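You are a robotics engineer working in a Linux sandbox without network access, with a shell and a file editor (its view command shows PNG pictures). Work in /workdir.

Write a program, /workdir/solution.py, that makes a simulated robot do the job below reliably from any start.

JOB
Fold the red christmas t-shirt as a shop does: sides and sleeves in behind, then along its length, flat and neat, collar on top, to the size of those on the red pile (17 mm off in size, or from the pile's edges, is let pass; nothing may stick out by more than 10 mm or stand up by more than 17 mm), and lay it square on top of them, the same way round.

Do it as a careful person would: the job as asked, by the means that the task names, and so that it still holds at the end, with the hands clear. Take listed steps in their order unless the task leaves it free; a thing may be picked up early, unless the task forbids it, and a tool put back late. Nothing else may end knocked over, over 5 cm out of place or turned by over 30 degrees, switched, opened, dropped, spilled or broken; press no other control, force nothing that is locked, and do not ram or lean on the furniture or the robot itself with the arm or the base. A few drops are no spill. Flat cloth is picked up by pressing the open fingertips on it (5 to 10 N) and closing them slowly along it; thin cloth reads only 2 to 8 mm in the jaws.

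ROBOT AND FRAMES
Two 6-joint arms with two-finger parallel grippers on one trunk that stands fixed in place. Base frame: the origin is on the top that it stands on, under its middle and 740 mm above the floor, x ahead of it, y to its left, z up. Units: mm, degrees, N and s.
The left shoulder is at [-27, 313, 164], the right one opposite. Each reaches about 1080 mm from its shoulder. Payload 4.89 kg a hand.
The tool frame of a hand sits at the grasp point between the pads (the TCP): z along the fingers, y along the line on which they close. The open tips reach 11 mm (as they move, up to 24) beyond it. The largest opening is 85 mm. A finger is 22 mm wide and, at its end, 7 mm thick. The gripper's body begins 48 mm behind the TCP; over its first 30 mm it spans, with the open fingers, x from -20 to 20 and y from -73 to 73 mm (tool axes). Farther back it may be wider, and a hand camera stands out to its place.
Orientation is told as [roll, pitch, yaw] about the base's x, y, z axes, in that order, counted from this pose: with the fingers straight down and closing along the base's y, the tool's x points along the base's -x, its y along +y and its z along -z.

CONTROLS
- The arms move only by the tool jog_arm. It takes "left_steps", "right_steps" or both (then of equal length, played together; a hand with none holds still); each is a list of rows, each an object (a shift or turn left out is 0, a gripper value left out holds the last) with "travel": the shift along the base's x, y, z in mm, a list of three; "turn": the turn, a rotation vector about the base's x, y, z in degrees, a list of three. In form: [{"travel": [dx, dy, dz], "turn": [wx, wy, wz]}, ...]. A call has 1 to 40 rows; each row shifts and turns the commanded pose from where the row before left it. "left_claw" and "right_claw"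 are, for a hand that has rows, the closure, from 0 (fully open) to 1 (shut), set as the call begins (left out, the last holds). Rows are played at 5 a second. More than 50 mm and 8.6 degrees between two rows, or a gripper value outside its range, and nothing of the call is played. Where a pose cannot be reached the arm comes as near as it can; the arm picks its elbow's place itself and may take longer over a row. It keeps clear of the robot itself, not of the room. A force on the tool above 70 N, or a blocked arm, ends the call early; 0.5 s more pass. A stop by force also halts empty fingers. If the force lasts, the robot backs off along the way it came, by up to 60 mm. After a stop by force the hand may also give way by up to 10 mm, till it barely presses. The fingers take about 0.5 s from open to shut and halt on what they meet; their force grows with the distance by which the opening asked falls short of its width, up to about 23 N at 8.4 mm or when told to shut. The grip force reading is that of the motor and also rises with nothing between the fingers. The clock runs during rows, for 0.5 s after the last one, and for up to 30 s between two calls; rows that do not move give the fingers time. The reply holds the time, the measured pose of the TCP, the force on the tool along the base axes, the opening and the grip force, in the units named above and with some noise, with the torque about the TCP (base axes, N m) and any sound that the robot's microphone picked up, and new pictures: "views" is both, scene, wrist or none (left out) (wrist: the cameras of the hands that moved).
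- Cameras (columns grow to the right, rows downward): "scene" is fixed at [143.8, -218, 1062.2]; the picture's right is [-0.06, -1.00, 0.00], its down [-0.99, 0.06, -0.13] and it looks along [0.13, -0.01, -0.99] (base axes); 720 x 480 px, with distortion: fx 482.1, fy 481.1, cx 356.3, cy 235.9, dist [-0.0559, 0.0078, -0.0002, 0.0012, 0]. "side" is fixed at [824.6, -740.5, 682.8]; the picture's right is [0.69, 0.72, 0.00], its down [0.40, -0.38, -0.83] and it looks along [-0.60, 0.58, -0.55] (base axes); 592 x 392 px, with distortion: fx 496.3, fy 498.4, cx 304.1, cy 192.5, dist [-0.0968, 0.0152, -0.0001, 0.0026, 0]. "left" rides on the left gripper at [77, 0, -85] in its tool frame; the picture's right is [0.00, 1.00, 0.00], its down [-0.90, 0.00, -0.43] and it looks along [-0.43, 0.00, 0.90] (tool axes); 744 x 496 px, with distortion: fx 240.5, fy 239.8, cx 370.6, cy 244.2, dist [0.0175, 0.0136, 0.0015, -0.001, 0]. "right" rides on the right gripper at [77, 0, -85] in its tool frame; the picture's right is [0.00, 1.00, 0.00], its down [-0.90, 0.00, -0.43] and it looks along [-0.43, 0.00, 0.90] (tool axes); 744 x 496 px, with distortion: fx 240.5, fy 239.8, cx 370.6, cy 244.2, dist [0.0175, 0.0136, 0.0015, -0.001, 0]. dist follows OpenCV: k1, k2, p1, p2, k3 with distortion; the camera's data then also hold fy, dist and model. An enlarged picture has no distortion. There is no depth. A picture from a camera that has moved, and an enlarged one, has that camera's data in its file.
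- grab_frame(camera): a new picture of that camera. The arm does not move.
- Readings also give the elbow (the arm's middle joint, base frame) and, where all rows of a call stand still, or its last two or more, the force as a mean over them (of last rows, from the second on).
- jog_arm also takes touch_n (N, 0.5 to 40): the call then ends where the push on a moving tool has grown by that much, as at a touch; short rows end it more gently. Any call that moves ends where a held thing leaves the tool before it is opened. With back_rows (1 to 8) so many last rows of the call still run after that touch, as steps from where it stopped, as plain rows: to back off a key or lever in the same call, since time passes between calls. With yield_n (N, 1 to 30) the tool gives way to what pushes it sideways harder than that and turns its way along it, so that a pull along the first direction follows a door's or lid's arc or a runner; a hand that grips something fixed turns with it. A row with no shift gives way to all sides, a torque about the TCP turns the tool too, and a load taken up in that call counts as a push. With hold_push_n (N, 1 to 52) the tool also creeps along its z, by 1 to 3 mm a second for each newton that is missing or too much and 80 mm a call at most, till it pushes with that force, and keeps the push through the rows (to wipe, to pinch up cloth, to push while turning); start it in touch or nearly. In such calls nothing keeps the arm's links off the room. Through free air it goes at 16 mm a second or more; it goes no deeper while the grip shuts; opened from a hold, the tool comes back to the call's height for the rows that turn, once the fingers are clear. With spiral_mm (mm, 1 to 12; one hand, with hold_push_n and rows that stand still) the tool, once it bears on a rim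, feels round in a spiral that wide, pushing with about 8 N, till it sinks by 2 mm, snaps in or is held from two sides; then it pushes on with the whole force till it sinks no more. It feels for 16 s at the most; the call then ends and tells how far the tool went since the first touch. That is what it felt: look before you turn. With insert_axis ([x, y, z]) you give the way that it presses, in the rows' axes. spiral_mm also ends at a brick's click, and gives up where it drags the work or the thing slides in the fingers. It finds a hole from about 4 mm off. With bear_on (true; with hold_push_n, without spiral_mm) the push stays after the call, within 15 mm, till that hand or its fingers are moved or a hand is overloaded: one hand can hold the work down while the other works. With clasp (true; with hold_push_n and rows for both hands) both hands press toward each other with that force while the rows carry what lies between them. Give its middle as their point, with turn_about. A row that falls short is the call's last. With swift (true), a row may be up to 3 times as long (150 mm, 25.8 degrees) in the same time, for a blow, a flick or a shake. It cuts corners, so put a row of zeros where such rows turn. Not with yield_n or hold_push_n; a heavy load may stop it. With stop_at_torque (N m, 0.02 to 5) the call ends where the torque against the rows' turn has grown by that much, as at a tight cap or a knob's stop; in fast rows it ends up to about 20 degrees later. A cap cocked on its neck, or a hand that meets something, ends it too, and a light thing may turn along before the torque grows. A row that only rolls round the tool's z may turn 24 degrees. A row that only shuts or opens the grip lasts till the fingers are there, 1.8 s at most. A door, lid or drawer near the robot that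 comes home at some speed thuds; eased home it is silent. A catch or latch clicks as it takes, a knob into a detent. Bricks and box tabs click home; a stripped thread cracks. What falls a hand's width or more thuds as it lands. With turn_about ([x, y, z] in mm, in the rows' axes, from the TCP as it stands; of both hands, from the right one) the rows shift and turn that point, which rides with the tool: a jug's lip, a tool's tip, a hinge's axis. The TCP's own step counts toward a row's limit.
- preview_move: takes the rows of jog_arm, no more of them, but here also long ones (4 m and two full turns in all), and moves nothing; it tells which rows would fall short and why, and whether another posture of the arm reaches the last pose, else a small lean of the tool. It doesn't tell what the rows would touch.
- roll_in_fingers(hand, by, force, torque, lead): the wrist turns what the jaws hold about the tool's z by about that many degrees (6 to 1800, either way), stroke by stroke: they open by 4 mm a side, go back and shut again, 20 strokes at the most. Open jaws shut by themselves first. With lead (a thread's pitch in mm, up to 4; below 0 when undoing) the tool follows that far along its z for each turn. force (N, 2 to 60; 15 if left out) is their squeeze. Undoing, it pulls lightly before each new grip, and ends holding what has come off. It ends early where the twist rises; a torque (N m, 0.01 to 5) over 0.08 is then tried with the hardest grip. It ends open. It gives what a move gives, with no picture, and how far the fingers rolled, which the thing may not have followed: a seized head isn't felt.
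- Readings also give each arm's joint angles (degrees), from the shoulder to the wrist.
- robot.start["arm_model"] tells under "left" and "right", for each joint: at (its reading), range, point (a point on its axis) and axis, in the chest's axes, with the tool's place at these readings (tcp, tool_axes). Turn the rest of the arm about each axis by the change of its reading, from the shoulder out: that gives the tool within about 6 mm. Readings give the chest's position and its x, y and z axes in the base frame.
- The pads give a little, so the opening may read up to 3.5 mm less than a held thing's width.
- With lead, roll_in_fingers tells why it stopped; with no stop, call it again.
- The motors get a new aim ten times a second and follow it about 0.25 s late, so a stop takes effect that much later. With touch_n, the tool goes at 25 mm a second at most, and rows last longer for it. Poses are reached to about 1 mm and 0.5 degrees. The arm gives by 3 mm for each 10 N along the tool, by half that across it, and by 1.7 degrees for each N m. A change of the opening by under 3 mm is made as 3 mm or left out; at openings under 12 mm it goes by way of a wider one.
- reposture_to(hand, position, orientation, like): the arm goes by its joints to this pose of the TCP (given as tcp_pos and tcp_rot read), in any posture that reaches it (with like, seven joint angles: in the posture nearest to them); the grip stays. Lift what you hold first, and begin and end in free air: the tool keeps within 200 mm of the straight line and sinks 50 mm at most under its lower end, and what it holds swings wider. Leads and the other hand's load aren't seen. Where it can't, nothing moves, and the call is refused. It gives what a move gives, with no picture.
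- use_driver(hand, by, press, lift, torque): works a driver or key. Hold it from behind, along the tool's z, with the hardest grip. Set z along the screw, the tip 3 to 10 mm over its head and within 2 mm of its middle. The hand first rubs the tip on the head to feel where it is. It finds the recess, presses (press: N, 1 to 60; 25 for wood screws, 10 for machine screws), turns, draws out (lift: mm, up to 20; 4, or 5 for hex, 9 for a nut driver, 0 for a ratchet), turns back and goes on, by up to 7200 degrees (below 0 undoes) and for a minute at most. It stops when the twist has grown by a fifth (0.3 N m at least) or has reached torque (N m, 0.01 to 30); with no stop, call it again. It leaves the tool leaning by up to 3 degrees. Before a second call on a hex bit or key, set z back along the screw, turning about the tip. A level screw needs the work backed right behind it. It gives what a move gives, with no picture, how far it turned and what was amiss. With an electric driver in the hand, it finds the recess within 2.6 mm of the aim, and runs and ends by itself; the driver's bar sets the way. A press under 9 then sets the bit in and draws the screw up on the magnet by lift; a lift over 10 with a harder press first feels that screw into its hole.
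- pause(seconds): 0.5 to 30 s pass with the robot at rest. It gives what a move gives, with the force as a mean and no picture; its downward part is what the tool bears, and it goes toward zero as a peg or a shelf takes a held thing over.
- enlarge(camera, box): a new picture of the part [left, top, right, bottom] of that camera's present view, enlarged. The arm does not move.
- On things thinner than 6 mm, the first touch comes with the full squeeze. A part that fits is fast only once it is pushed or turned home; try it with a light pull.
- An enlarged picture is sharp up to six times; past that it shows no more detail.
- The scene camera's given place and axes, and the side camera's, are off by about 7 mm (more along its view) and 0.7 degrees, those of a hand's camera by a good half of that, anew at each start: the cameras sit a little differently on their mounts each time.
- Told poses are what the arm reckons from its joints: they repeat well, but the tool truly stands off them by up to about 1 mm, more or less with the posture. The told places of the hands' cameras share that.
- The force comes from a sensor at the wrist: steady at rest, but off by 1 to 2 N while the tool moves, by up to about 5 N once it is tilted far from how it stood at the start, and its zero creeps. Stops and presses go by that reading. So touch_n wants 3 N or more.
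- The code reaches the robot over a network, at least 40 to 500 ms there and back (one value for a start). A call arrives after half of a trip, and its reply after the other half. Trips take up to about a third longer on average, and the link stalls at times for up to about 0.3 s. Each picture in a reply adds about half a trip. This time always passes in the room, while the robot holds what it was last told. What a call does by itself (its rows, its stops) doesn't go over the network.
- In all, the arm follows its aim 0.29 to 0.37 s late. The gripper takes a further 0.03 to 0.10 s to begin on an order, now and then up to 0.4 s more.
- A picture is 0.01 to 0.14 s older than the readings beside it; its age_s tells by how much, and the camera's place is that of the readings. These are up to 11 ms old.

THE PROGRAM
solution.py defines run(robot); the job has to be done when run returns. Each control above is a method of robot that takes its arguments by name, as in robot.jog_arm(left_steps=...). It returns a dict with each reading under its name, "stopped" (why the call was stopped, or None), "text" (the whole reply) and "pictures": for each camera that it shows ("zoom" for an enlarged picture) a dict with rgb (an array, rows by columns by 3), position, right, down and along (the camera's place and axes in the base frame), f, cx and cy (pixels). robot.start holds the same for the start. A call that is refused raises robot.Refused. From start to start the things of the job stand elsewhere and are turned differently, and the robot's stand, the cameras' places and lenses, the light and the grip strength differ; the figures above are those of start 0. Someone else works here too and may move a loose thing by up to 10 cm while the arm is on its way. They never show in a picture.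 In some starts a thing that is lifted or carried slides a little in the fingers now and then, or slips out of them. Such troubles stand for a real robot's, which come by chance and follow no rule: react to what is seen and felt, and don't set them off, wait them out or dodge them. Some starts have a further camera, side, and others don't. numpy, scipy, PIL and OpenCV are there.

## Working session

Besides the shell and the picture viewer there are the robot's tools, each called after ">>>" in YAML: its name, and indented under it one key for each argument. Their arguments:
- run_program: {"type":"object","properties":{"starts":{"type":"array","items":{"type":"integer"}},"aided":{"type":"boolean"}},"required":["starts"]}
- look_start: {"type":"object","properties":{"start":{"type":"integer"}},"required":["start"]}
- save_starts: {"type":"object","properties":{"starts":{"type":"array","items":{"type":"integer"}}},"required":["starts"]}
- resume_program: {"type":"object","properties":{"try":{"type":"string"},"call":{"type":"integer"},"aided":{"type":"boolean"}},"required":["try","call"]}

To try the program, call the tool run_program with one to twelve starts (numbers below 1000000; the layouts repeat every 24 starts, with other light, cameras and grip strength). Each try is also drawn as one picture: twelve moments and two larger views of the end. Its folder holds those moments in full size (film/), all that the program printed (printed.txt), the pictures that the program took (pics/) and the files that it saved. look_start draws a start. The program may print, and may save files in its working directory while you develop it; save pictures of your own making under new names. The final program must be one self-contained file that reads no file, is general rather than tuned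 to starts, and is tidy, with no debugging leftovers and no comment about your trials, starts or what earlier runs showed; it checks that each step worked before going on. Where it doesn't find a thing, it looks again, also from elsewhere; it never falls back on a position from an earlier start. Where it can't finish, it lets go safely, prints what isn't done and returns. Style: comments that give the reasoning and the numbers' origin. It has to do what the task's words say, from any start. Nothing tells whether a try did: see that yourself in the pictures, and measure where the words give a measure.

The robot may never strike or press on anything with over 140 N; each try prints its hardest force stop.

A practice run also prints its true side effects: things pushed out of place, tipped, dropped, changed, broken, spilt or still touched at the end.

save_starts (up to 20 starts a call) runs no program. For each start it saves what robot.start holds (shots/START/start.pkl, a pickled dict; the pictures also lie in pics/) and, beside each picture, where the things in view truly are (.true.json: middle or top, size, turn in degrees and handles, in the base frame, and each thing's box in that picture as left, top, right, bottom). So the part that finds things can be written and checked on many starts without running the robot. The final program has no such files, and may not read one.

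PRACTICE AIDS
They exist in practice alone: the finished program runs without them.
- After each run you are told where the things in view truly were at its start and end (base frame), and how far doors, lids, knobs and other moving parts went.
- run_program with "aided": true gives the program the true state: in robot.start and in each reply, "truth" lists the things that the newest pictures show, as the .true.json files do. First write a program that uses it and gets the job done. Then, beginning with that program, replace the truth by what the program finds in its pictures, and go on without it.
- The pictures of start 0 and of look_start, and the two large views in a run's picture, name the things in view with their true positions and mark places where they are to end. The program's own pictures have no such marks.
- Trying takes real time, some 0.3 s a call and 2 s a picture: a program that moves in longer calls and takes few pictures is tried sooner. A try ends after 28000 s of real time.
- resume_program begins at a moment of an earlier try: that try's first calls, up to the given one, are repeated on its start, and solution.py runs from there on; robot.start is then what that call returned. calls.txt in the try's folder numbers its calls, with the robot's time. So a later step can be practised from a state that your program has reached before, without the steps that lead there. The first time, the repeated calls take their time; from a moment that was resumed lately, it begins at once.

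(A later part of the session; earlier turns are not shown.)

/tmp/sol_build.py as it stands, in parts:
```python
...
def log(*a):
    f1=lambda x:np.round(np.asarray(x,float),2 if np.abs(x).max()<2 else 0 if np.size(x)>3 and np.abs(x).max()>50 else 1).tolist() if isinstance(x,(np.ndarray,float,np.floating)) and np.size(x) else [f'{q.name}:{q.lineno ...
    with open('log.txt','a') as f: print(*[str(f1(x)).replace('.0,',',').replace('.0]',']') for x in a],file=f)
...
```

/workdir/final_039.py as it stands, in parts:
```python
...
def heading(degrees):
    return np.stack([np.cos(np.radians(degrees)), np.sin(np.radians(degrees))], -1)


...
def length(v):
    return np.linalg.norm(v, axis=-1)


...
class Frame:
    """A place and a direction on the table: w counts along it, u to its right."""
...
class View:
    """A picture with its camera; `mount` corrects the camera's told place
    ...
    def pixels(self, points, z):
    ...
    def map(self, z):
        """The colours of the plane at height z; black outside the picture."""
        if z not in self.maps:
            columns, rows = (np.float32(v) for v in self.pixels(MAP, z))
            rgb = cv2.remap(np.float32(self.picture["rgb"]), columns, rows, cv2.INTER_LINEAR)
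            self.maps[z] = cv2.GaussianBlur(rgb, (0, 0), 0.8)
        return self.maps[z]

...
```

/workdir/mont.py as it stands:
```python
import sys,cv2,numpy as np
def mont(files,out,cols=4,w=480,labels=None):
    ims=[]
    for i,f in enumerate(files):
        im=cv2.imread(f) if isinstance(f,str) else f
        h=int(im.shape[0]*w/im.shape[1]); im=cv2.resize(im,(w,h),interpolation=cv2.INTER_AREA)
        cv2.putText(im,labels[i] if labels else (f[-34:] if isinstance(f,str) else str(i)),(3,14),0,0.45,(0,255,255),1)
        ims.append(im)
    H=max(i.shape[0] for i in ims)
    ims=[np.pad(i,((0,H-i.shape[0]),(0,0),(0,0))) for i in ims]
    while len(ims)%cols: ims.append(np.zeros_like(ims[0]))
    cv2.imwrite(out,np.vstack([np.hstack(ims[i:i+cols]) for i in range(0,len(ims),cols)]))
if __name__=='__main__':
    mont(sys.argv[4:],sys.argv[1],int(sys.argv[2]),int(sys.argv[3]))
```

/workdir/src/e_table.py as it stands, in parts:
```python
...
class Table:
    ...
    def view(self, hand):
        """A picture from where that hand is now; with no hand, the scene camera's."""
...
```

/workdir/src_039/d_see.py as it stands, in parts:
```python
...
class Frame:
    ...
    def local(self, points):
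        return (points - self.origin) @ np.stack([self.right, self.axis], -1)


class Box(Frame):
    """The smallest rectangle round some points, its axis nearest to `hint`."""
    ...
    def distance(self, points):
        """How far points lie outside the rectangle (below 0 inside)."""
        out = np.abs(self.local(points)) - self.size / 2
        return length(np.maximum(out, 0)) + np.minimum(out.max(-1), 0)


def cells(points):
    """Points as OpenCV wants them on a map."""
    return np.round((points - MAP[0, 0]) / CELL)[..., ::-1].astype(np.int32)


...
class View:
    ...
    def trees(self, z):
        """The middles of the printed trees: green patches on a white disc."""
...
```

>>> run_program:
  starts: [241,248,255,262,269,276,283,290,297,304]
  aided: false

```text
start 241: the program ran to its end; ended at 517 s after 317 calls; force stops 0; side effects: none; picture: runs/039_start241/film.png
truly, at the start (base frame, mm): red christmas t-shirt middle [124.0, -143.0, 26.0], its own corners (two of the hem, then the upper outer ends) [[105.0, -142.0, 1.0], [155.0, -186.0, 1.0], [187.0, -214.0, 5.0], [39.0, -93.0, 1.0]], the middle of its top edge [160.0, -252.0, 1.0], 24% lying open; folded red t-shirt middle [194.0, 184.0, 31.0], turned 114.0 degrees; folded red t-shirt middle [186.0, 177.0, 10.0], turned 111.0 degrees
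truly, at the end (base frame, mm): red christmas t-shirt middle [209.0, 194.0, 52.0], its own corners (two of the hem, then the upper outer ends) [[133.0, 111.0, 51.0], [110.0, 189.0, 51.0], [143.0, 251.0, 52.0], [190.0, 187.0, 65.0]], the middle of its top edge [107.0, 151.0, 45.0], 27% lying open
It sticks out by 5 mm at the most.
The shirt lies folded and square on the pile.

start 248: the program ran to its end; ended at 536 s after 367 calls; force stops 0; side effects: none; picture: runs/039_start248/film.png
truly, at the start (base frame, mm): red christmas t-shirt middle [227.0, 110.0, 26.0], its own corners (two of the hem, then the upper outer ends) [[243.0, 100.0, 1.0], [221.0, 163.0, 1.0], [206.0, 202.0, 5.0], [278.0, 25.0, 1.0]], the middle of its top edge [248.0, 223.0, 1.0], 24% lying open
truly, at the end (base frame, mm): red christmas t-shirt middle [138.0, -209.0, 53.0], its own corners (two of the hem, then the upper outer ends) [[226.0, -196.0, 52.0], [215.0, -263.0, 51.0], [196.0, -214.0, 68.0], [196.0, -155.0, 55.0]], the middle of its top edge [202.0, -217.0, 82.0], 26% lying open
Trying again: the fingers caught only one half of the packet
It sticks out by 7 mm at the most.
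The shirt lies folded and square on the pile.

start 255: the program ran to its end; ended at 1692 s after 1200 calls; force stops 0; side effects: none; picture: runs/039_start255/film.png
truly, at the start (base frame, mm): red christmas t-shirt middle [184.0, 138.0, 26.0], its own corners (two of the hem, then the upper outer ends) [[202.0, 133.0, 1.0], [162.0, 187.0, 1.0], [137.0, 220.0, 5.0], [257.0, 72.0, 1.0]], the middle of its top edge [172.0, 252.0, 1.0], 24% lying open
truly, at the end (base frame, mm): red christmas t-shirt middle [124.0, -201.0, 53.0], its own corners (two of the hem, then the upper outer ends) [[191.0, -167.0, 48.0], [204.0, -222.0, 50.0], [186.0, -242.0, 52.0], [179.0, -185.0, 63.0]], the middle of its top edge [244.0, -198.0, 43.0], 27% lying open
Starting over: the shirt does not lie square on the pile
Starting over: the shirt does not lie square on the pile
Trying again: the fingers caught only one half of the packet
It sticks out by 5 mm at the most.
The shirt lies folded and square on the pile.

start 262: the program ran to its end; ended at 615 s after 372 calls; force stops 0; side effects: none; picture: runs/039_start262/film.png
truly, at the start (base frame, mm): red christmas t-shirt middle [158.0, 199.0, 26.0], its own corners (two of the hem, then the upper outer ends) [[172.0, 186.0, 1.0], [164.0, 253.0, 1.0], [158.0, 294.0, 5.0], [190.0, 106.0, 1.0]], the middle of its top edge [203.0, 305.0, 1.0], 24% lying open
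truly, at the end (base frame, mm): red christmas t-shirt middle [118.0, -222.0, 53.0], its own corners (two of the hem, then the upper outer ends) [[206.0, -213.0, 51.0], [182.0, -284.0, 52.0], [157.0, -303.0, 55.0], [179.0, -173.0, 54.0]], the middle of its top edge [220.0, -241.0, 44.0], 27% lying open
It sticks out by 9 mm at the most.
The shirt lies folded and square on the pile.

start 269: the program ran to its end; ended at 830 s after 566 calls; force stops 0; side effects: none; picture: runs/039_start269/film.png
truly, at the start (base frame, mm): red christmas t-shirt middle [250.0, 126.0, 26.0], its own corners (two of the hem, then the upper outer ends) [[265.0, 114.0, 1.0], [252.0, 180.0, 1.0], [244.0, 221.0, 5.0], [288.0, 35.0, 1.0]], the middle of its top edge [289.0, 235.0, 1.0], 24% lying open
truly, at the end (base frame, mm): red christmas t-shirt middle [192.0, -231.0, 55.0], its own corners (two of the hem, then the upper outer ends) [[266.0, -172.0, 49.0], [270.0, -212.0, 51.0], [246.0, -288.0, 52.0], [186.0, -187.0, 57.0]], the middle of its top edge [306.0, -190.0, 43.0], 26% lying open; folded red t-shirt middle [210.0, -223.0, 31.0], turned -64.0 degrees
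Starting over: the sides are not folded to the pile's width
Starting over: the sides are not folded to the pile's width
It sticks out by 5 mm at the most.
The shirt lies folded and square on the pile.

start 276: the program ran to its end; ended at 478 s after 325 calls; force stops 0; side effects: none; picture: runs/039_start276/film.png
truly, at the start (base frame, mm): red christmas t-shirt middle [267.0, -135.0, 26.0], its own corners (two of the hem, then the upper outer ends) [[253.0, -122.0, 1.0], [261.0, -188.0, 1.0], [267.0, -230.0, 5.0], [236.0, -42.0, 1.0]], the middle of its top edge [221.0, -241.0, 1.0], 24% lying open
truly, at the end (base frame, mm): red christmas t-shirt middle [295.0, 289.0, 53.0], its own corners (two of the hem, then the upper outer ends) [[198.0, 287.0, 46.0], [232.0, 336.0, 47.0], [276.0, 354.0, 53.0], [240.0, 260.0, 54.0]], the middle of its top edge [181.0, 320.0, 43.0], 27% lying open; folded red t-shirt middle [277.0, 292.0, 31.0], turned 75.0 degrees; folded red t-shirt middle [268.0, 292.0, 10.0], turned 73.0 degrees
It sticks out by 7 mm at the most.
The shirt lies folded and square on the pile.

start 283: the program ran to its end; ended at 498 s after 297 calls; force stops 0; side effects: none; picture: runs/039_start283/film.png
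truly, at the start (base frame, mm): red christmas t-shirt middle [165.0, -84.0, 26.0], its own corners (two of the hem, then the upper outer ends) [[148.0, -74.0, 1.0], [172.0, -137.0, 1.0], [187.0, -176.0, 5.0], [112.0, 0.0, 1.0]], the middle of its top edge [146.0, -197.0, 1.0], 24% lying open; folded red t-shirt middle [297.0, 217.0, 31.0], turned 88.0 degrees; folded red t-shirt middle [287.0, 216.0, 10.0], turned 85.0 degrees
truly, at the end (base frame, mm): red christmas t-shirt middle [312.0, 215.0, 53.0], its own corners (two of the hem, then the upper outer ends) [[215.0, 187.0, 50.0], [226.0, 256.0, 50.0], [268.0, 295.0, 51.0], [279.0, 183.0, 51.0]], the middle of its top edge [198.0, 210.0, 43.0], 28% lying open; folded red t-shirt middle [297.0, 217.0, 31.0], turned 88.0 degrees
It sticks out by 4 mm at the most.
The shirt lies folded and square on the pile.

start 290: the program ran to its end; ended at 446 s after 286 calls; force stops 0; side effects: none; picture: runs/039_start290/film.png
truly, at the start (base frame, mm): red christmas t-shirt middle [160.0, -120.0, 26.0], its own corners (two of the hem, then the upper outer ends) [[141.0, -122.0, 1.0], [196.0, -160.0, 1.0], [231.0, -183.0, 5.0], [69.0, -82.0, 1.0]], the middle of its top edge [209.0, -225.0, 1.0], 24% lying open; folded red t-shirt middle [264.0, 175.0, 31.0], turned 86.0 degrees; folded red t-shirt middle [254.0, 176.0, 10.0], turned 83.0 degrees
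truly, at the end (base frame, mm): red christmas t-shirt middle [286.0, 176.0, 53.0], its own corners (two of the hem, then the upper outer ends) [[190.0, 160.0, 51.0], [198.0, 214.0, 50.0], [265.0, 227.0, 55.0], [263.0, 147.0, 60.0]], the middle of its top edge [169.0, 176.0, 43.0], 27% lying open
It sticks out by 8 mm at the most.
The shirt lies folded and square on the pile.

start 297: the program ran to its end; ended at 585 s after 380 calls; force stops 0; side effects: none; picture: runs/039_start297/film.png
truly, at the start (base frame, mm): red christmas t-shirt middle [218.0, 116.0, 26.0], its own corners (two of the hem, then the upper outer ends) [[235.0, 108.0, 1.0], [206.0, 168.0, 1.0], [188.0, 206.0, 5.0], [277.0, 37.0, 1.0]], the middle of its top edge [228.0, 231.0, 1.0], 24% lying open
truly, at the end (base frame, mm): red christmas t-shirt middle [121.0, -225.0, 53.0], its own corners (two of the hem, then the upper outer ends) [[218.0, -199.0, 51.0], [201.0, -264.0, 51.0], [169.0, -283.0, 52.0], [168.0, -164.0, 57.0]], the middle of its top edge [238.0, -224.0, 43.0], 28% lying open
It sticks out by 10 mm at the most.
The shirt lies folded and square on the pile.

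start 304: the program ran to its end; ended at 1348 s after 902 calls; force stops 0; side effects: none; picture: runs/039_start304/film.png
truly, at the start (base frame, mm): red christmas t-shirt middle [257.0, 42.0, 26.0], its own corners (two of the hem, then the upper outer ends) [[276.0, 43.0, 1.0], [222.0, 82.0, 1.0], [187.0, 106.0, 5.0], [347.0, 2.0, 1.0]], the middle of its top edge [210.0, 147.0, 1.0], 24% lying open; folded red t-shirt middle [267.0, -276.0, 31.0], turned -99.0 degrees; folded red t-shirt middle [277.0, -279.0, 10.0], turned -101.0 degrees
truly, at the end (base frame, mm): red christmas t-shirt middle [254.0, -270.0, 53.0], its own corners (two of the hem, then the upper outer ends) [[354.0, -266.0, 51.0], [332.0, -324.0, 50.0], [257.0, -330.0, 50.0], [302.0, -223.0, 57.0]], the middle of its top edge [364.0, -301.0, 44.0], 28% lying open; folded red t-shirt middle [267.0, -276.0, 31.0], turned -99.0 degrees; folded red t-shirt middle [277.0, -279.0, 10.0], turned -101.0 degrees
Trying again: the fingers caught only one half of the packet
Starting over: the packet is not of the pile's size
Starting over: the packet is not of the pile's size
It sticks out by 9 mm at the most.
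The shirt lies folded and square on the pile.
```

```bash
cd /workdir; ls runs/039_start248 runs/039_start248/film; ls runs/039_start248/pics | tail -8; python3 -c "
import cv2
print(cv2.imread('runs/039_start248/film.png').shape)"; cat runs/039_start248/pics/$(ls runs/039_start248/pics | grep json | tail -1) | cut -c1-600
```

```text
runs/039_start248:
calls.txt
film
film.png
pics
printed.txt
solution.py

runs/039_start248/film:
00_0s.png
01_28s.png
02_52s.png
03_84s.png
04_105s.png
05_135s.png
06_178s.png
07_222s.png
08_284s.png
09_359s.png
10_449s.png
11_536s.png
328_right.json
328_right.png
405_right.json
405_right.png
406_left.json
406_left.png
407_right.json
407_right.png
(1000, 1280, 3)
{"position": [233.5, -205.9, 427.3], "right": [0.0002, 0.9999, -0.0139], "down": [0.9901, 0.0018, 0.1408], "along": [0.1408, -0.0138, -0.9899], "f": 240.5, "cx": 370.6, "cy": 244.2, "fy": 239.8, "dist": [0.0175, 0.0136, 0.0015, -0.001, 0], "model": "radial", "age_s": 0.039}
```

View /workdir/runs/039_start248/film.png

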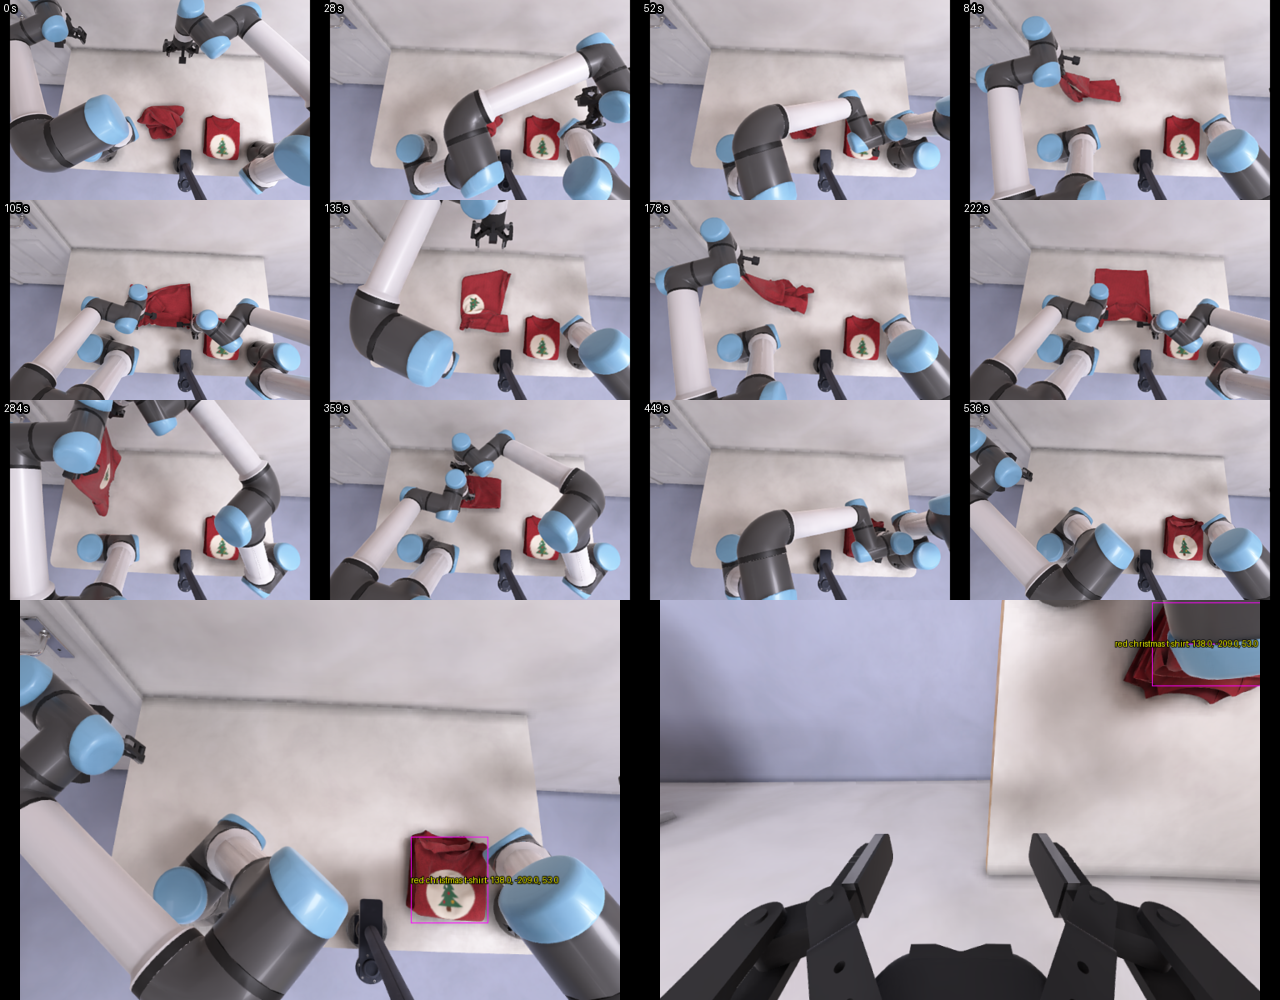

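```bash
cd /workdir; cat > judge.py <<'EOF'
import sys,glob,json,cv2,numpy as np
exec(open('final_039.py').read())
from mont import mont
PILES={3:(154,201,117),10:(119,-204,-63),12:(277,292,75),15:(131,-200,-81),17:(106,-210,-87),22:(126,-223,-105),0:(128,219,116),1:(194,184,114),2:(264,175,86),4:(217,195,62),5:(209,-223,-64),6:(308,364,91),7:(218,152,65),8:(145,-207,-95),9:(134,-227,-90),11:(197,-207,-83),13:(176,-175,-72),14:(251,-272,-74),16:(267,-276,-99),18:(81,-209,-75),19:(297,217,88),20:(264,-224,-70),21:(282,212,102),23:(264,-119,-109)}
def load(f):
    p=json.load(open(f)); p={k:np.array(v) if isinstance(v,list) else v for k,v in p.items()}; p['rgb']=cv2.imread(f[:-4]+'png')[:,:,::-1]; return p
def rect(v,F,z,s=0.7,n=400):
    u,w=np.meshgrid((np.arange(n)-n/2)*s,(n/2-np.arange(n))*s)
    im=cv2.remap(v.picture['rgb'],*(np.float32(a) for a in v.pixels(F(u,w),z)),cv2.INTER_CUBIC)
    im=np.uint8(255*(im/255.)**0.7)[:,:,::-1].copy()
    for m,c in ((0,(255,255,0)),(10,(0,255,0))): cv2.rectangle(im,(int(n/2-(94.5+m)/s),int(n/2-(114.5+m)/s)),(int(n/2+(94.5+m)/s),int(n/2+(114.5+m)/s)),c)
    return im
def insp(r,k):
    x,y,a=PILES[k%24]; F=Frame((x,y),heading(a+90.)); out=[]
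    for f in sorted(glob.glob(f'runs/{r}_start{k}/pics/*.json'),key=lambda f:int(f.split('/')[-1].split('_')[0])):
        if 'true' in f: continue
        p=load(f)
        if length(p['position'][:2]-F.origin)<130 and 380<p['position'][2]<470: out.append((f,View(p)))
    return F,out
if __name__=='__main__':
    r=sys.argv[1]; ims=[]
    for k in map(int,sys.argv[2:]):
        F,o=insp(r,k); ims.append(rect(o[-1][1],F,52))
    mont(ims,'v/m.png',5,400,sys.argv[2:])
EOF
python3 judge.py 039 241 248 255 262 269 276 283 290 297 304
```

```text
(no output)
```

View /workdir/v/m.png

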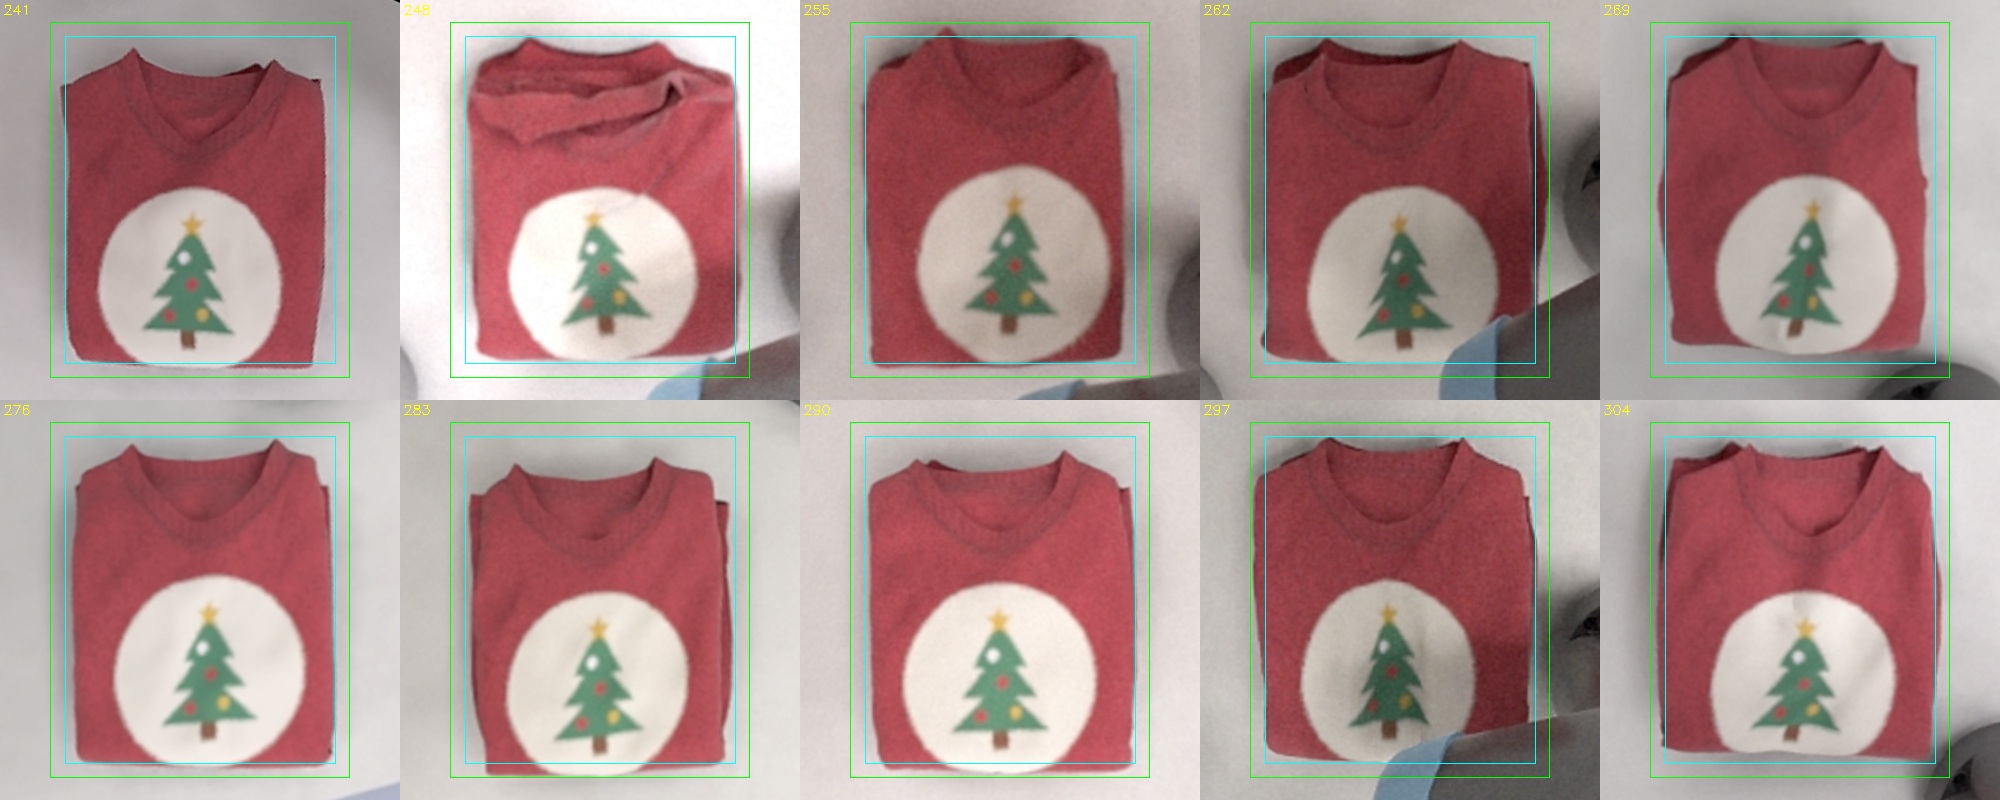

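```bash
cd /workdir; ls runs/034_start170/pics | tail -3; ls runs/*/pics/*true* 2>/dev/null | wc -l; cat > j2.py <<'EOF'
import sys; sys.argv=['x']; exec(open('judge.py').read().split("if __name__")[0])
T={241:((209,194),(107,151,45)),248:((138,-209),(202,-217,82)),255:((124,-201),(244,-198,43)),262:((118,-222),(220,-241,44)),269:((192,-231),(306,-190,43)),276:((295,289),(181,320,43)),283:((312,215),(198,210,43)),290:((286,176),(169,176,43)),297:((121,-225),(238,-224,43)),304:((254,-270),(364,-301,44))}
for k,(m,n) in T.items():
    x,y,a=PILES[k%24]; F=Frame((x,y),heading(a+90.)); _,o=insp('039',k)
    print(k,'middle',F.local(np.array(m,float)).round(),'neck',F.local(np.array(n[:2],float)).round(),n[2],len(o),[f.split('/')[-1][:-5] for f,_ in o][-8:])
EOF
python3 j2.py; ls runs/*/w*_final.pkl | wc -l; grep -h "^TRUTH" runs/03[0-4]_*/log.txt | awk -F'neck' '{print $2}' | sed 's/pile.*//' | tr -d '[],' | awk '{printf "%d ", $2}' | fold -w 200 | head -8
python3 - <<'EOF'
import cv2
from mont import mont
ks=[241,255,262,269,276,283,290,297,304]
mont([cv2.imread(f'runs/039_start{k}/film.png')[600:,640:] for k in ks],'v/m.png',3,640,list(map(str,ks)))
EOF
```

```text
0
241 middle [  3. -18.] neck [ 5. 93.] 45 13 ['251_left', '252_left', '268_left', '269_left', '284_left', '285_left', '354_left', '355_left']
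248 middle [ 3. -7.] neck [ 5. 58.] 82 9 ['055_right', '260_right', '310_right', '312_right', '326_right', '328_right', '405_right', '407_right']
255 middle [-0. -7.] neck [ 16. 112.] 43 39 ['1154_right', '1156_right', '1170_right', '1172_right', '1185_right', '1187_right', '1258_right', '1260_right']
262 middle [ 1. -8.] neck [-7. 95.] 44 16 ['305_right', '307_right', '321_right', '323_right', '338_right', '340_right', '411_right', '413_right']
269 middle [ -0. -19.] neck [ 13. 102.] 43 21 ['515_right', '517_right', '527_right', '529_right', '544_right', '546_right', '609_right', '611_right']
276 middle [  2. -18.] neck [  2. 100.] 43 12 ['264_left', '265_left', '279_left', '280_left', '295_left', '296_left', '362_left', '363_left']
283 middle [ -1. -15.] neck [-10.  99.] 43 10 ['053_left', '228_left', '256_left', '257_left', '272_left', '273_left', '334_left', '335_left']
290 middle [  3. -22.] neck [-6. 95.] 43 10 ['053_left', '217_left', '244_left', '245_left', '259_left', '260_left', '322_left', '323_left']
297 middle [ -2. -13.] neck [ -3. 104.] 43 20 ['316_right', '318_right', '331_right', '333_right', '348_right', '350_right', '421_right', '423_right']
304 middle [ -4. -14.] neck [ 10. 100.] 44 23 ['800_right', '802_right', '870_right', '872_right', '886_right', '888_right', '954_right', '956_right']
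356
55 85 90 91 90 90 83 89 89 89 89 48 96 109 108 108 63 68 71 75 75 74 74 63 118 113 113 112 59 86 86 97 96 95 94 69 84 84 84 84 80 93 96 96 95 94 81 98 103 103 102 101 76 90 88 96 93 66 91 90 90 63 97 
93 93 100 100 91 89 89 100 98 101 100 85 111 99 91 92 48 73 86 83 81 87 89 86 87 86 100 95 95 71 84 90 90 97 97 71 91 92 93 103 103 73 89 89 89 82 85 91 94 95 98 100 100 97 85 98 95 95 101 103 102 62 
84 81 79 78 89 95 97 96 98 95 97 97 44 83 82 85 87 86 89 89 87 91 91 90 80 88 90 93 95 96 95 75 98 103 101 67 86 90 96 102 105 106 105 102 39 85 94 98 101 103 105 103 89 81 84 97 98 100 100 80 96 98 9
9 96 65 81 86 89 90 91 211 136 160 161 -111 198 85 119 127 213 69 89 95 97 96 96 95 95 95 96 95 95 78 87 89 89 94 96 95 94 94 94 93 94 94 94 69 86 88 89 92 91 91 91 91 92 94 97 97 76 88 85 82 82 85 93
 94 93 95 97 103 104 103 102 102 101 101 100 63 92 94 94 94 98 100 101 100 100 99 98 98 98 98 98 63 75 85 86 87 87 91 90 90 90 89 89 89 89 89 107 103 104 101 99 97 96 98 98 98 97 97 97 100 102 102 63 
89 88 88 173 153 148 -3 165 143 147 140 250 144 -64 -54 -58 9 239 270 147 69 92 90 95 96 95 94 94 94 94 93 93 93 75 85 87 93 95 94 94 94 94 94 94 94 94 ls: cannot access 'runs/034_start170/pics': No such file or directory
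```

View /workdir/v/m.png

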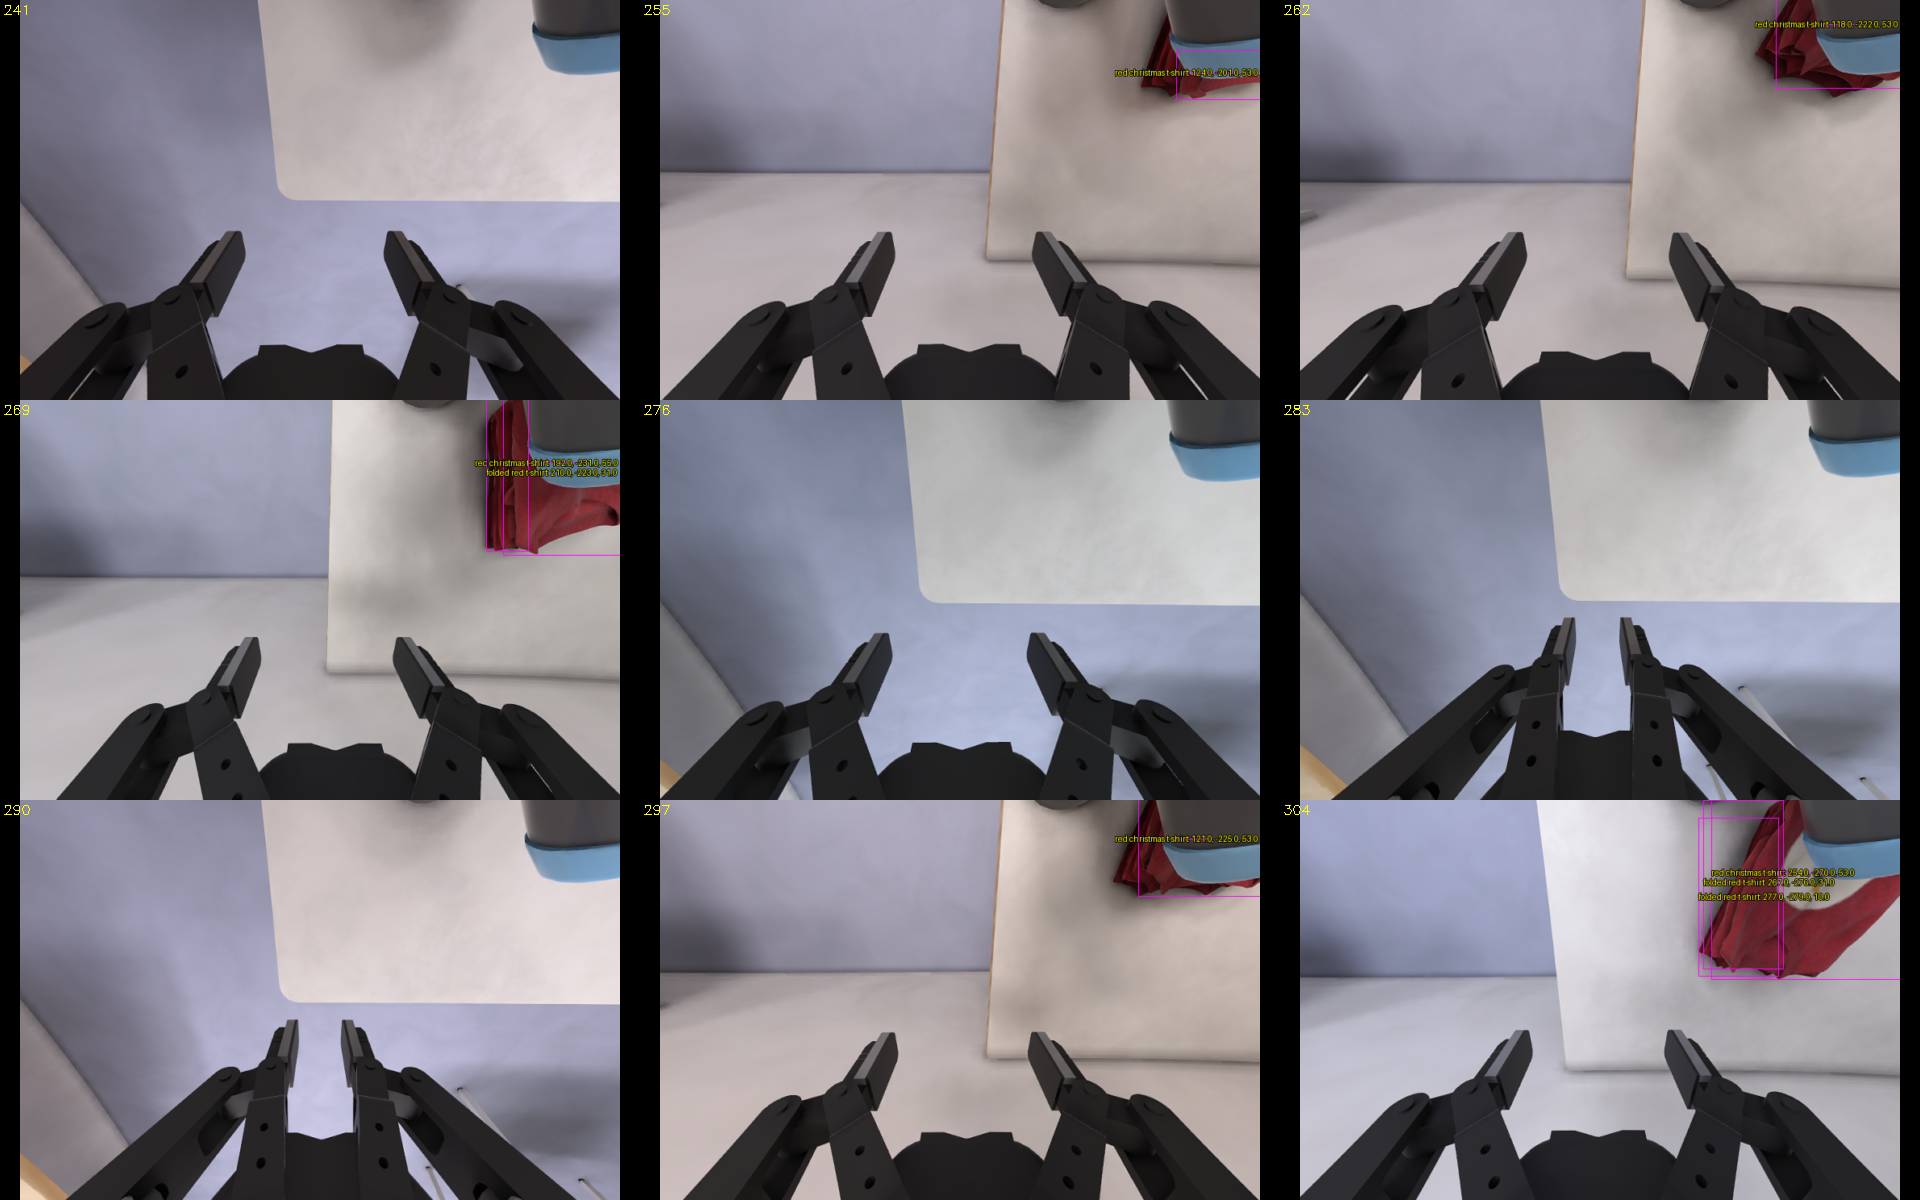

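```bash
cd /workdir; cat > j3.py <<'EOF'
exec(open('judge.py').read().split("if __name__")[0])
ims=[];lab=[]
for k in (248,269,297,304):
    F,o=insp('039',k); o=o[::-1][::2][:4][::-1]
    for f,v in o: ims.append(rect(v,F,52)); lab.append(f"{k} {f.split('/')[-1][:-5]}")
mont(ims,'v/m.png',4,400,lab)
EOF
python3 j3.py; sed -n '262,296p;362,367p' runs/039_start248/calls.txt | tr '\n' ';'
```

```text
262 425.9 s preview_move;263 428.6 s jog_arm;264 432.2 s jog_arm;265 433.3 s jog_arm;266 433.5 s preview_move;267 436.0 s jog_arm;268 436.2 s preview_move;269 436.6 s preview_move;270 437.1 s preview_move;271 442.3 s jog_arm;272 442.4 s grab_frame;273 442.5 s grab_frame;274 442.7 s grab_frame;275 443.9 s preview_move;276 449.4 s jog_arm;277 450.5 s jog_arm;278 451.4 s jog_arm;279 452.3 s jog_arm;280 453.2 s jog_arm;281 453.3 s preview_move;282 454.4 s jog_arm;283 454.4 s preview_move;284 455.5 s jog_arm;285 455.9 s preview_move;286 461.0 s jog_arm;287 461.1 s grab_frame;288 461.2 s grab_frame;289 461.4 s grab_frame;290 462.2 s preview_move;291 464.6 s jog_arm;292 465.7 s jog_arm;293 466.6 s jog_arm;294 467.5 s jog_arm;295 468.4 s jog_arm;296 469.2 s jog_arm;362 532.8 s jog_arm;363 532.9 s grab_frame;364 533.0 s grab_frame;365 533.2 s grab_frame;366 533.6 s preview_move;367 536.3 s jog_arm;
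```

View /workdir/v/m.png

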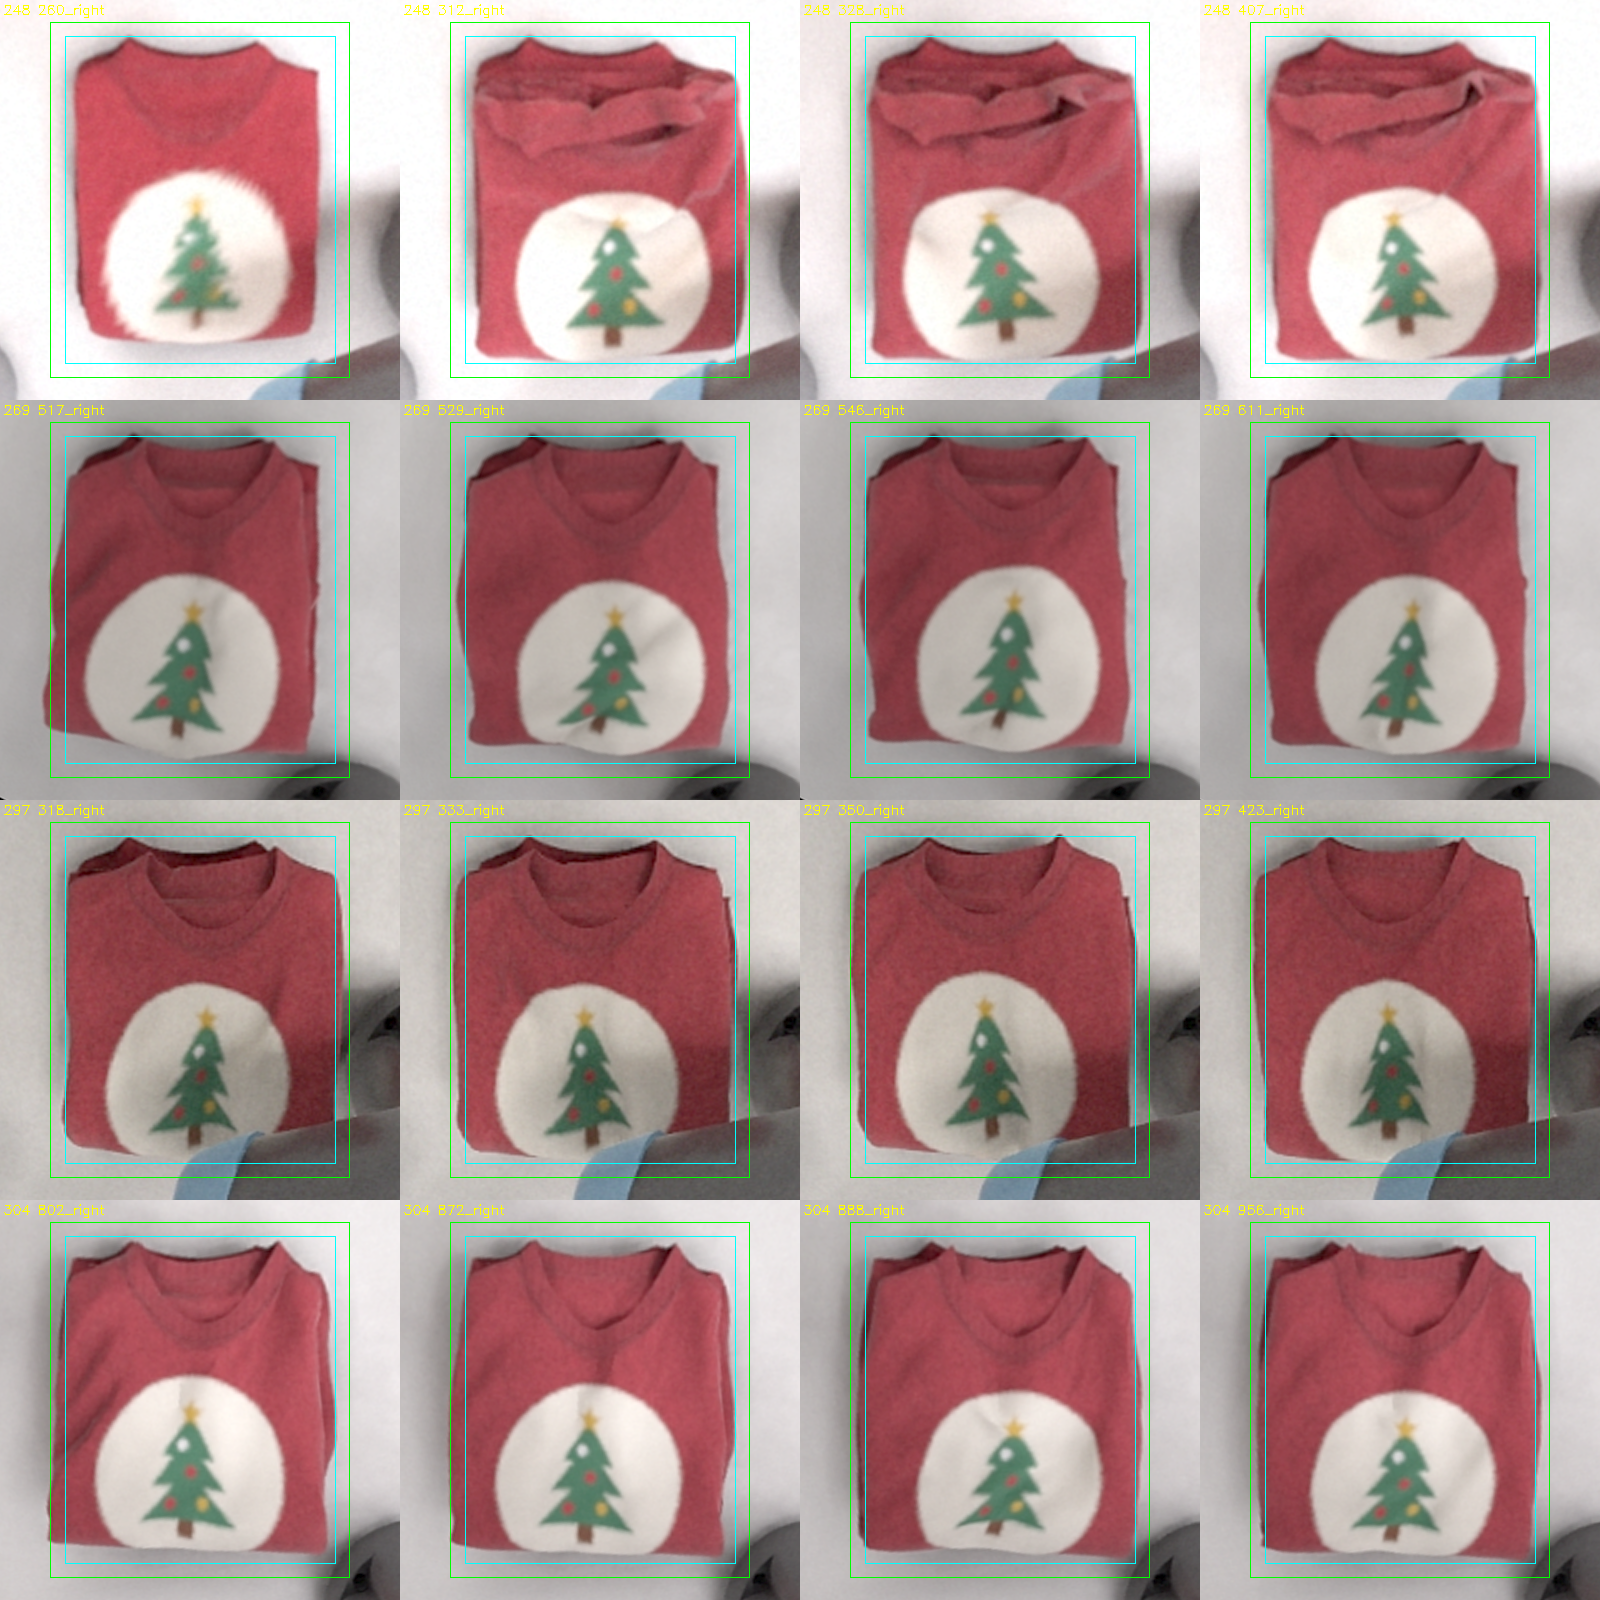

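```bash
cd /workdir; cat > j4.py <<'EOF'
exec(open('judge.py').read().split("if __name__")[0])
import pickle,re
def crease(view,F,tree,z):
    shade=ndimage.gaussian_filter(np.log(view.map(z)[...,0]+10),1.0)
    out=[]
    for s in (-1,1):
        u,w=np.meshgrid(s*np.arange(40,73,2.0),np.arange(84,131,1.5))
        c,r=cells(F(tree[0]+u,tree[1]+w)).transpose(2,0,1)
        p=shade[r,c]; d=np.abs(p[4:]-p[:-4]); out.append(np.median(d.max(0)))
    return out
R=[]
for d in sorted(glob.glob('runs/0[23]*_start*')):
    fs=sorted(glob.glob(d+'/w*_final.pkl'))
    if not fs: continue
    tr=[l for l in open(d+'/log.txt') if l.startswith('TRUTH')]
    L=open(d+'/log.txt').read().split('\n'); tr=[L[i+1] if L[i+1].startswith('TRUTH') else '' for i,l in enumerate(L) if re.match(r'snap \d+ final',l)]
    if len(tr)<len(fs): continue
    for f,t in zip(fs,tr):
        if not t: continue
        pic,pl,ax,co,axis,top,_=pickle.load(open(f,'rb')); v=View(pic); v.place,v.axes=pl,ax; F=Box(co,axis)
        ts=[F.local(q) for q in v.trees(top+22) if F.distance(q)<30]
        if not ts: continue
        tree=max(ts,key=lambda q:q[1]); neck=eval(re.search(r'neck (\[.*?\])',t)[1]); th=float(re.search(r'thick (\S+)',t)[1])
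        if th>70: continue
        R.append((f[5:],neck[1]-tree[1],th,tree,crease(v,F,tree,top+14),rect(v,F,top+14)))
for k in (241,248,255,262,269,276,283,290,297,304):
    F,o=insp('039',k)
    for f,v in o[::-1][::2][:3]:
        ts=[F.local(q) for q in v.trees(57) if F.distance(q)<30]
        tree=max(ts,key=lambda q:q[1]); R.append((f[5:],118 if k==248 else 157,0,tree,crease(v,F,tree,49),rect(v,F,49)))
pickle.dump(R,open('j4.pkl','wb'))
for key,name in ((max,'max'),(min,'min')):
    print(name,'normal pct',np.percentile([key(r[4]) for r in R if r[1]>148],[50,90,97,100]).round(3),len(R))
R.sort(key=lambda r:-min(r[4]))
for r in R[:18]: print(r[0],round(r[1]),r[2],r[3].round(),np.round(r[4],2))
print('short necks'); 
for r in sorted(R,key=lambda r:r[1])[:12]: print(r[0],round(r[1]),r[2],r[3].round(),np.round(r[4],2))
S=R[:10]+sorted([r for r in R[10:]],key=lambda r:r[1])[:8]
mont([r[5] for r in S],'v/m.png',6,330,[f'{r[0][:17]} {r[1]:.0f} {r[4][0]:.2f} {r[4][1]:.2f}' for r in S])
EOF
time python3 j4.py
```

```text
Traceback (most recent call last):
  File "/workdir/j4.py", line 29, in <module>
    ts=[F.local(q) for q in v.trees(57) if F.distance(q)<30]
                                           ^^^^^^^^^^
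AttributeError: 'Frame' object has no attribute 'distance'

real	0m31.869s
user	0m28.961s
sys	0m3.873s
```

View /workdir/v/m.png

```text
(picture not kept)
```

```bash
cd /workdir; sed -i 's/for q in v.trees(57) if F.distance(q)<30/for q in v.trees(57) if length(q-F.origin)<150/' j4.py; python3 j4.py
```

```text
max normal pct [0.084 0.142 0.209 0.727] 372
min normal pct [0.047 0.076 0.103 0.147] 372
029_start83/w20_final.pkl 148 50.0 [ -0. -92.] [0.42 0.7 ]
029_start77/w20_final.pkl 132 47.0 [  13. -109.] [0.36 0.31]
039_start248/pics/328_right.json 118 0 [  0. -54.] [0.24 0.38]
039_start248/pics/407_right.json 118 0 [  3. -52.] [0.29 0.21]
027_start31/w29_final.pkl 105 53.0 [ -5. -48.] [0.21 0.65]
028_start49/w37_final.pkl 111 40.0 [-41.  28.] [0.28 0.2 ]
039_start248/pics/312_right.json 118 0 [ 10. -58.] [0.22 0.19]
028_start51/w38_final.pkl 38 48.0 [-62. 130.] [0.64 0.17]
028_start51/w35_final.pkl 84 64.0 [-63.  67.] [0.75 0.16]
034_start168/w20_final.pkl 164 41.0 [ -1. -98.] [0.15 0.19]
034_start189/w18_final.pkl 152 38.0 [  7. -82.] [0.15 0.14]
034_start188/w17_final.pkl 166 44.0 [   1. -102.] [0.14 0.29]
028_start58/w41_final.pkl 83 35.0 [-15.  61.] [0.13 0.46]
030_start112/w19_final.pkl 146 50.0 [ -1. -87.] [0.13 0.23]
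027_start32/w32_final.pkl 163 62.0 [ 42. -51.] [0.13 0.14]
032_start151/w21_final.pkl 150 44.0 [ -8. -76.] [0.13 0.29]
031_start136/w21_final.pkl 153 44.0 [-27. -67.] [0.14 0.12]
034_start173/w27_final.pkl 165 45.0 [ -6. -95.] [0.12 0.16]
short necks
028_start53/w33_final.pkl 24 54.0 [ -8. 138.] [0.01 0.02]
028_start51/w38_final.pkl 38 48.0 [-62. 130.] [0.64 0.17]
028_start53/w30_final.pkl 59 57.0 [-18.  66.] [0.03 0.06]
028_start58/w41_final.pkl 83 35.0 [-15.  61.] [0.13 0.46]
028_start51/w35_final.pkl 84 64.0 [-63.  67.] [0.75 0.16]
027_start31/w29_final.pkl 105 53.0 [ -5. -48.] [0.21 0.65]
028_start57/w32_final.pkl 109 39.0 [ 7. 20.] [0.12 0.25]
028_start49/w37_final.pkl 111 40.0 [-41.  28.] [0.28 0.2 ]
030_start104/w21_final.pkl 113 43.0 [ 25. -64.] [0.39 0.08]
039_start248/pics/328_right.json 118 0 [  0. -54.] [0.24 0.38]
039_start248/pics/407_right.json 118 0 [  3. -52.] [0.29 0.21]
039_start248/pics/312_right.json 118 0 [ 10. -58.] [0.22 0.19]
```

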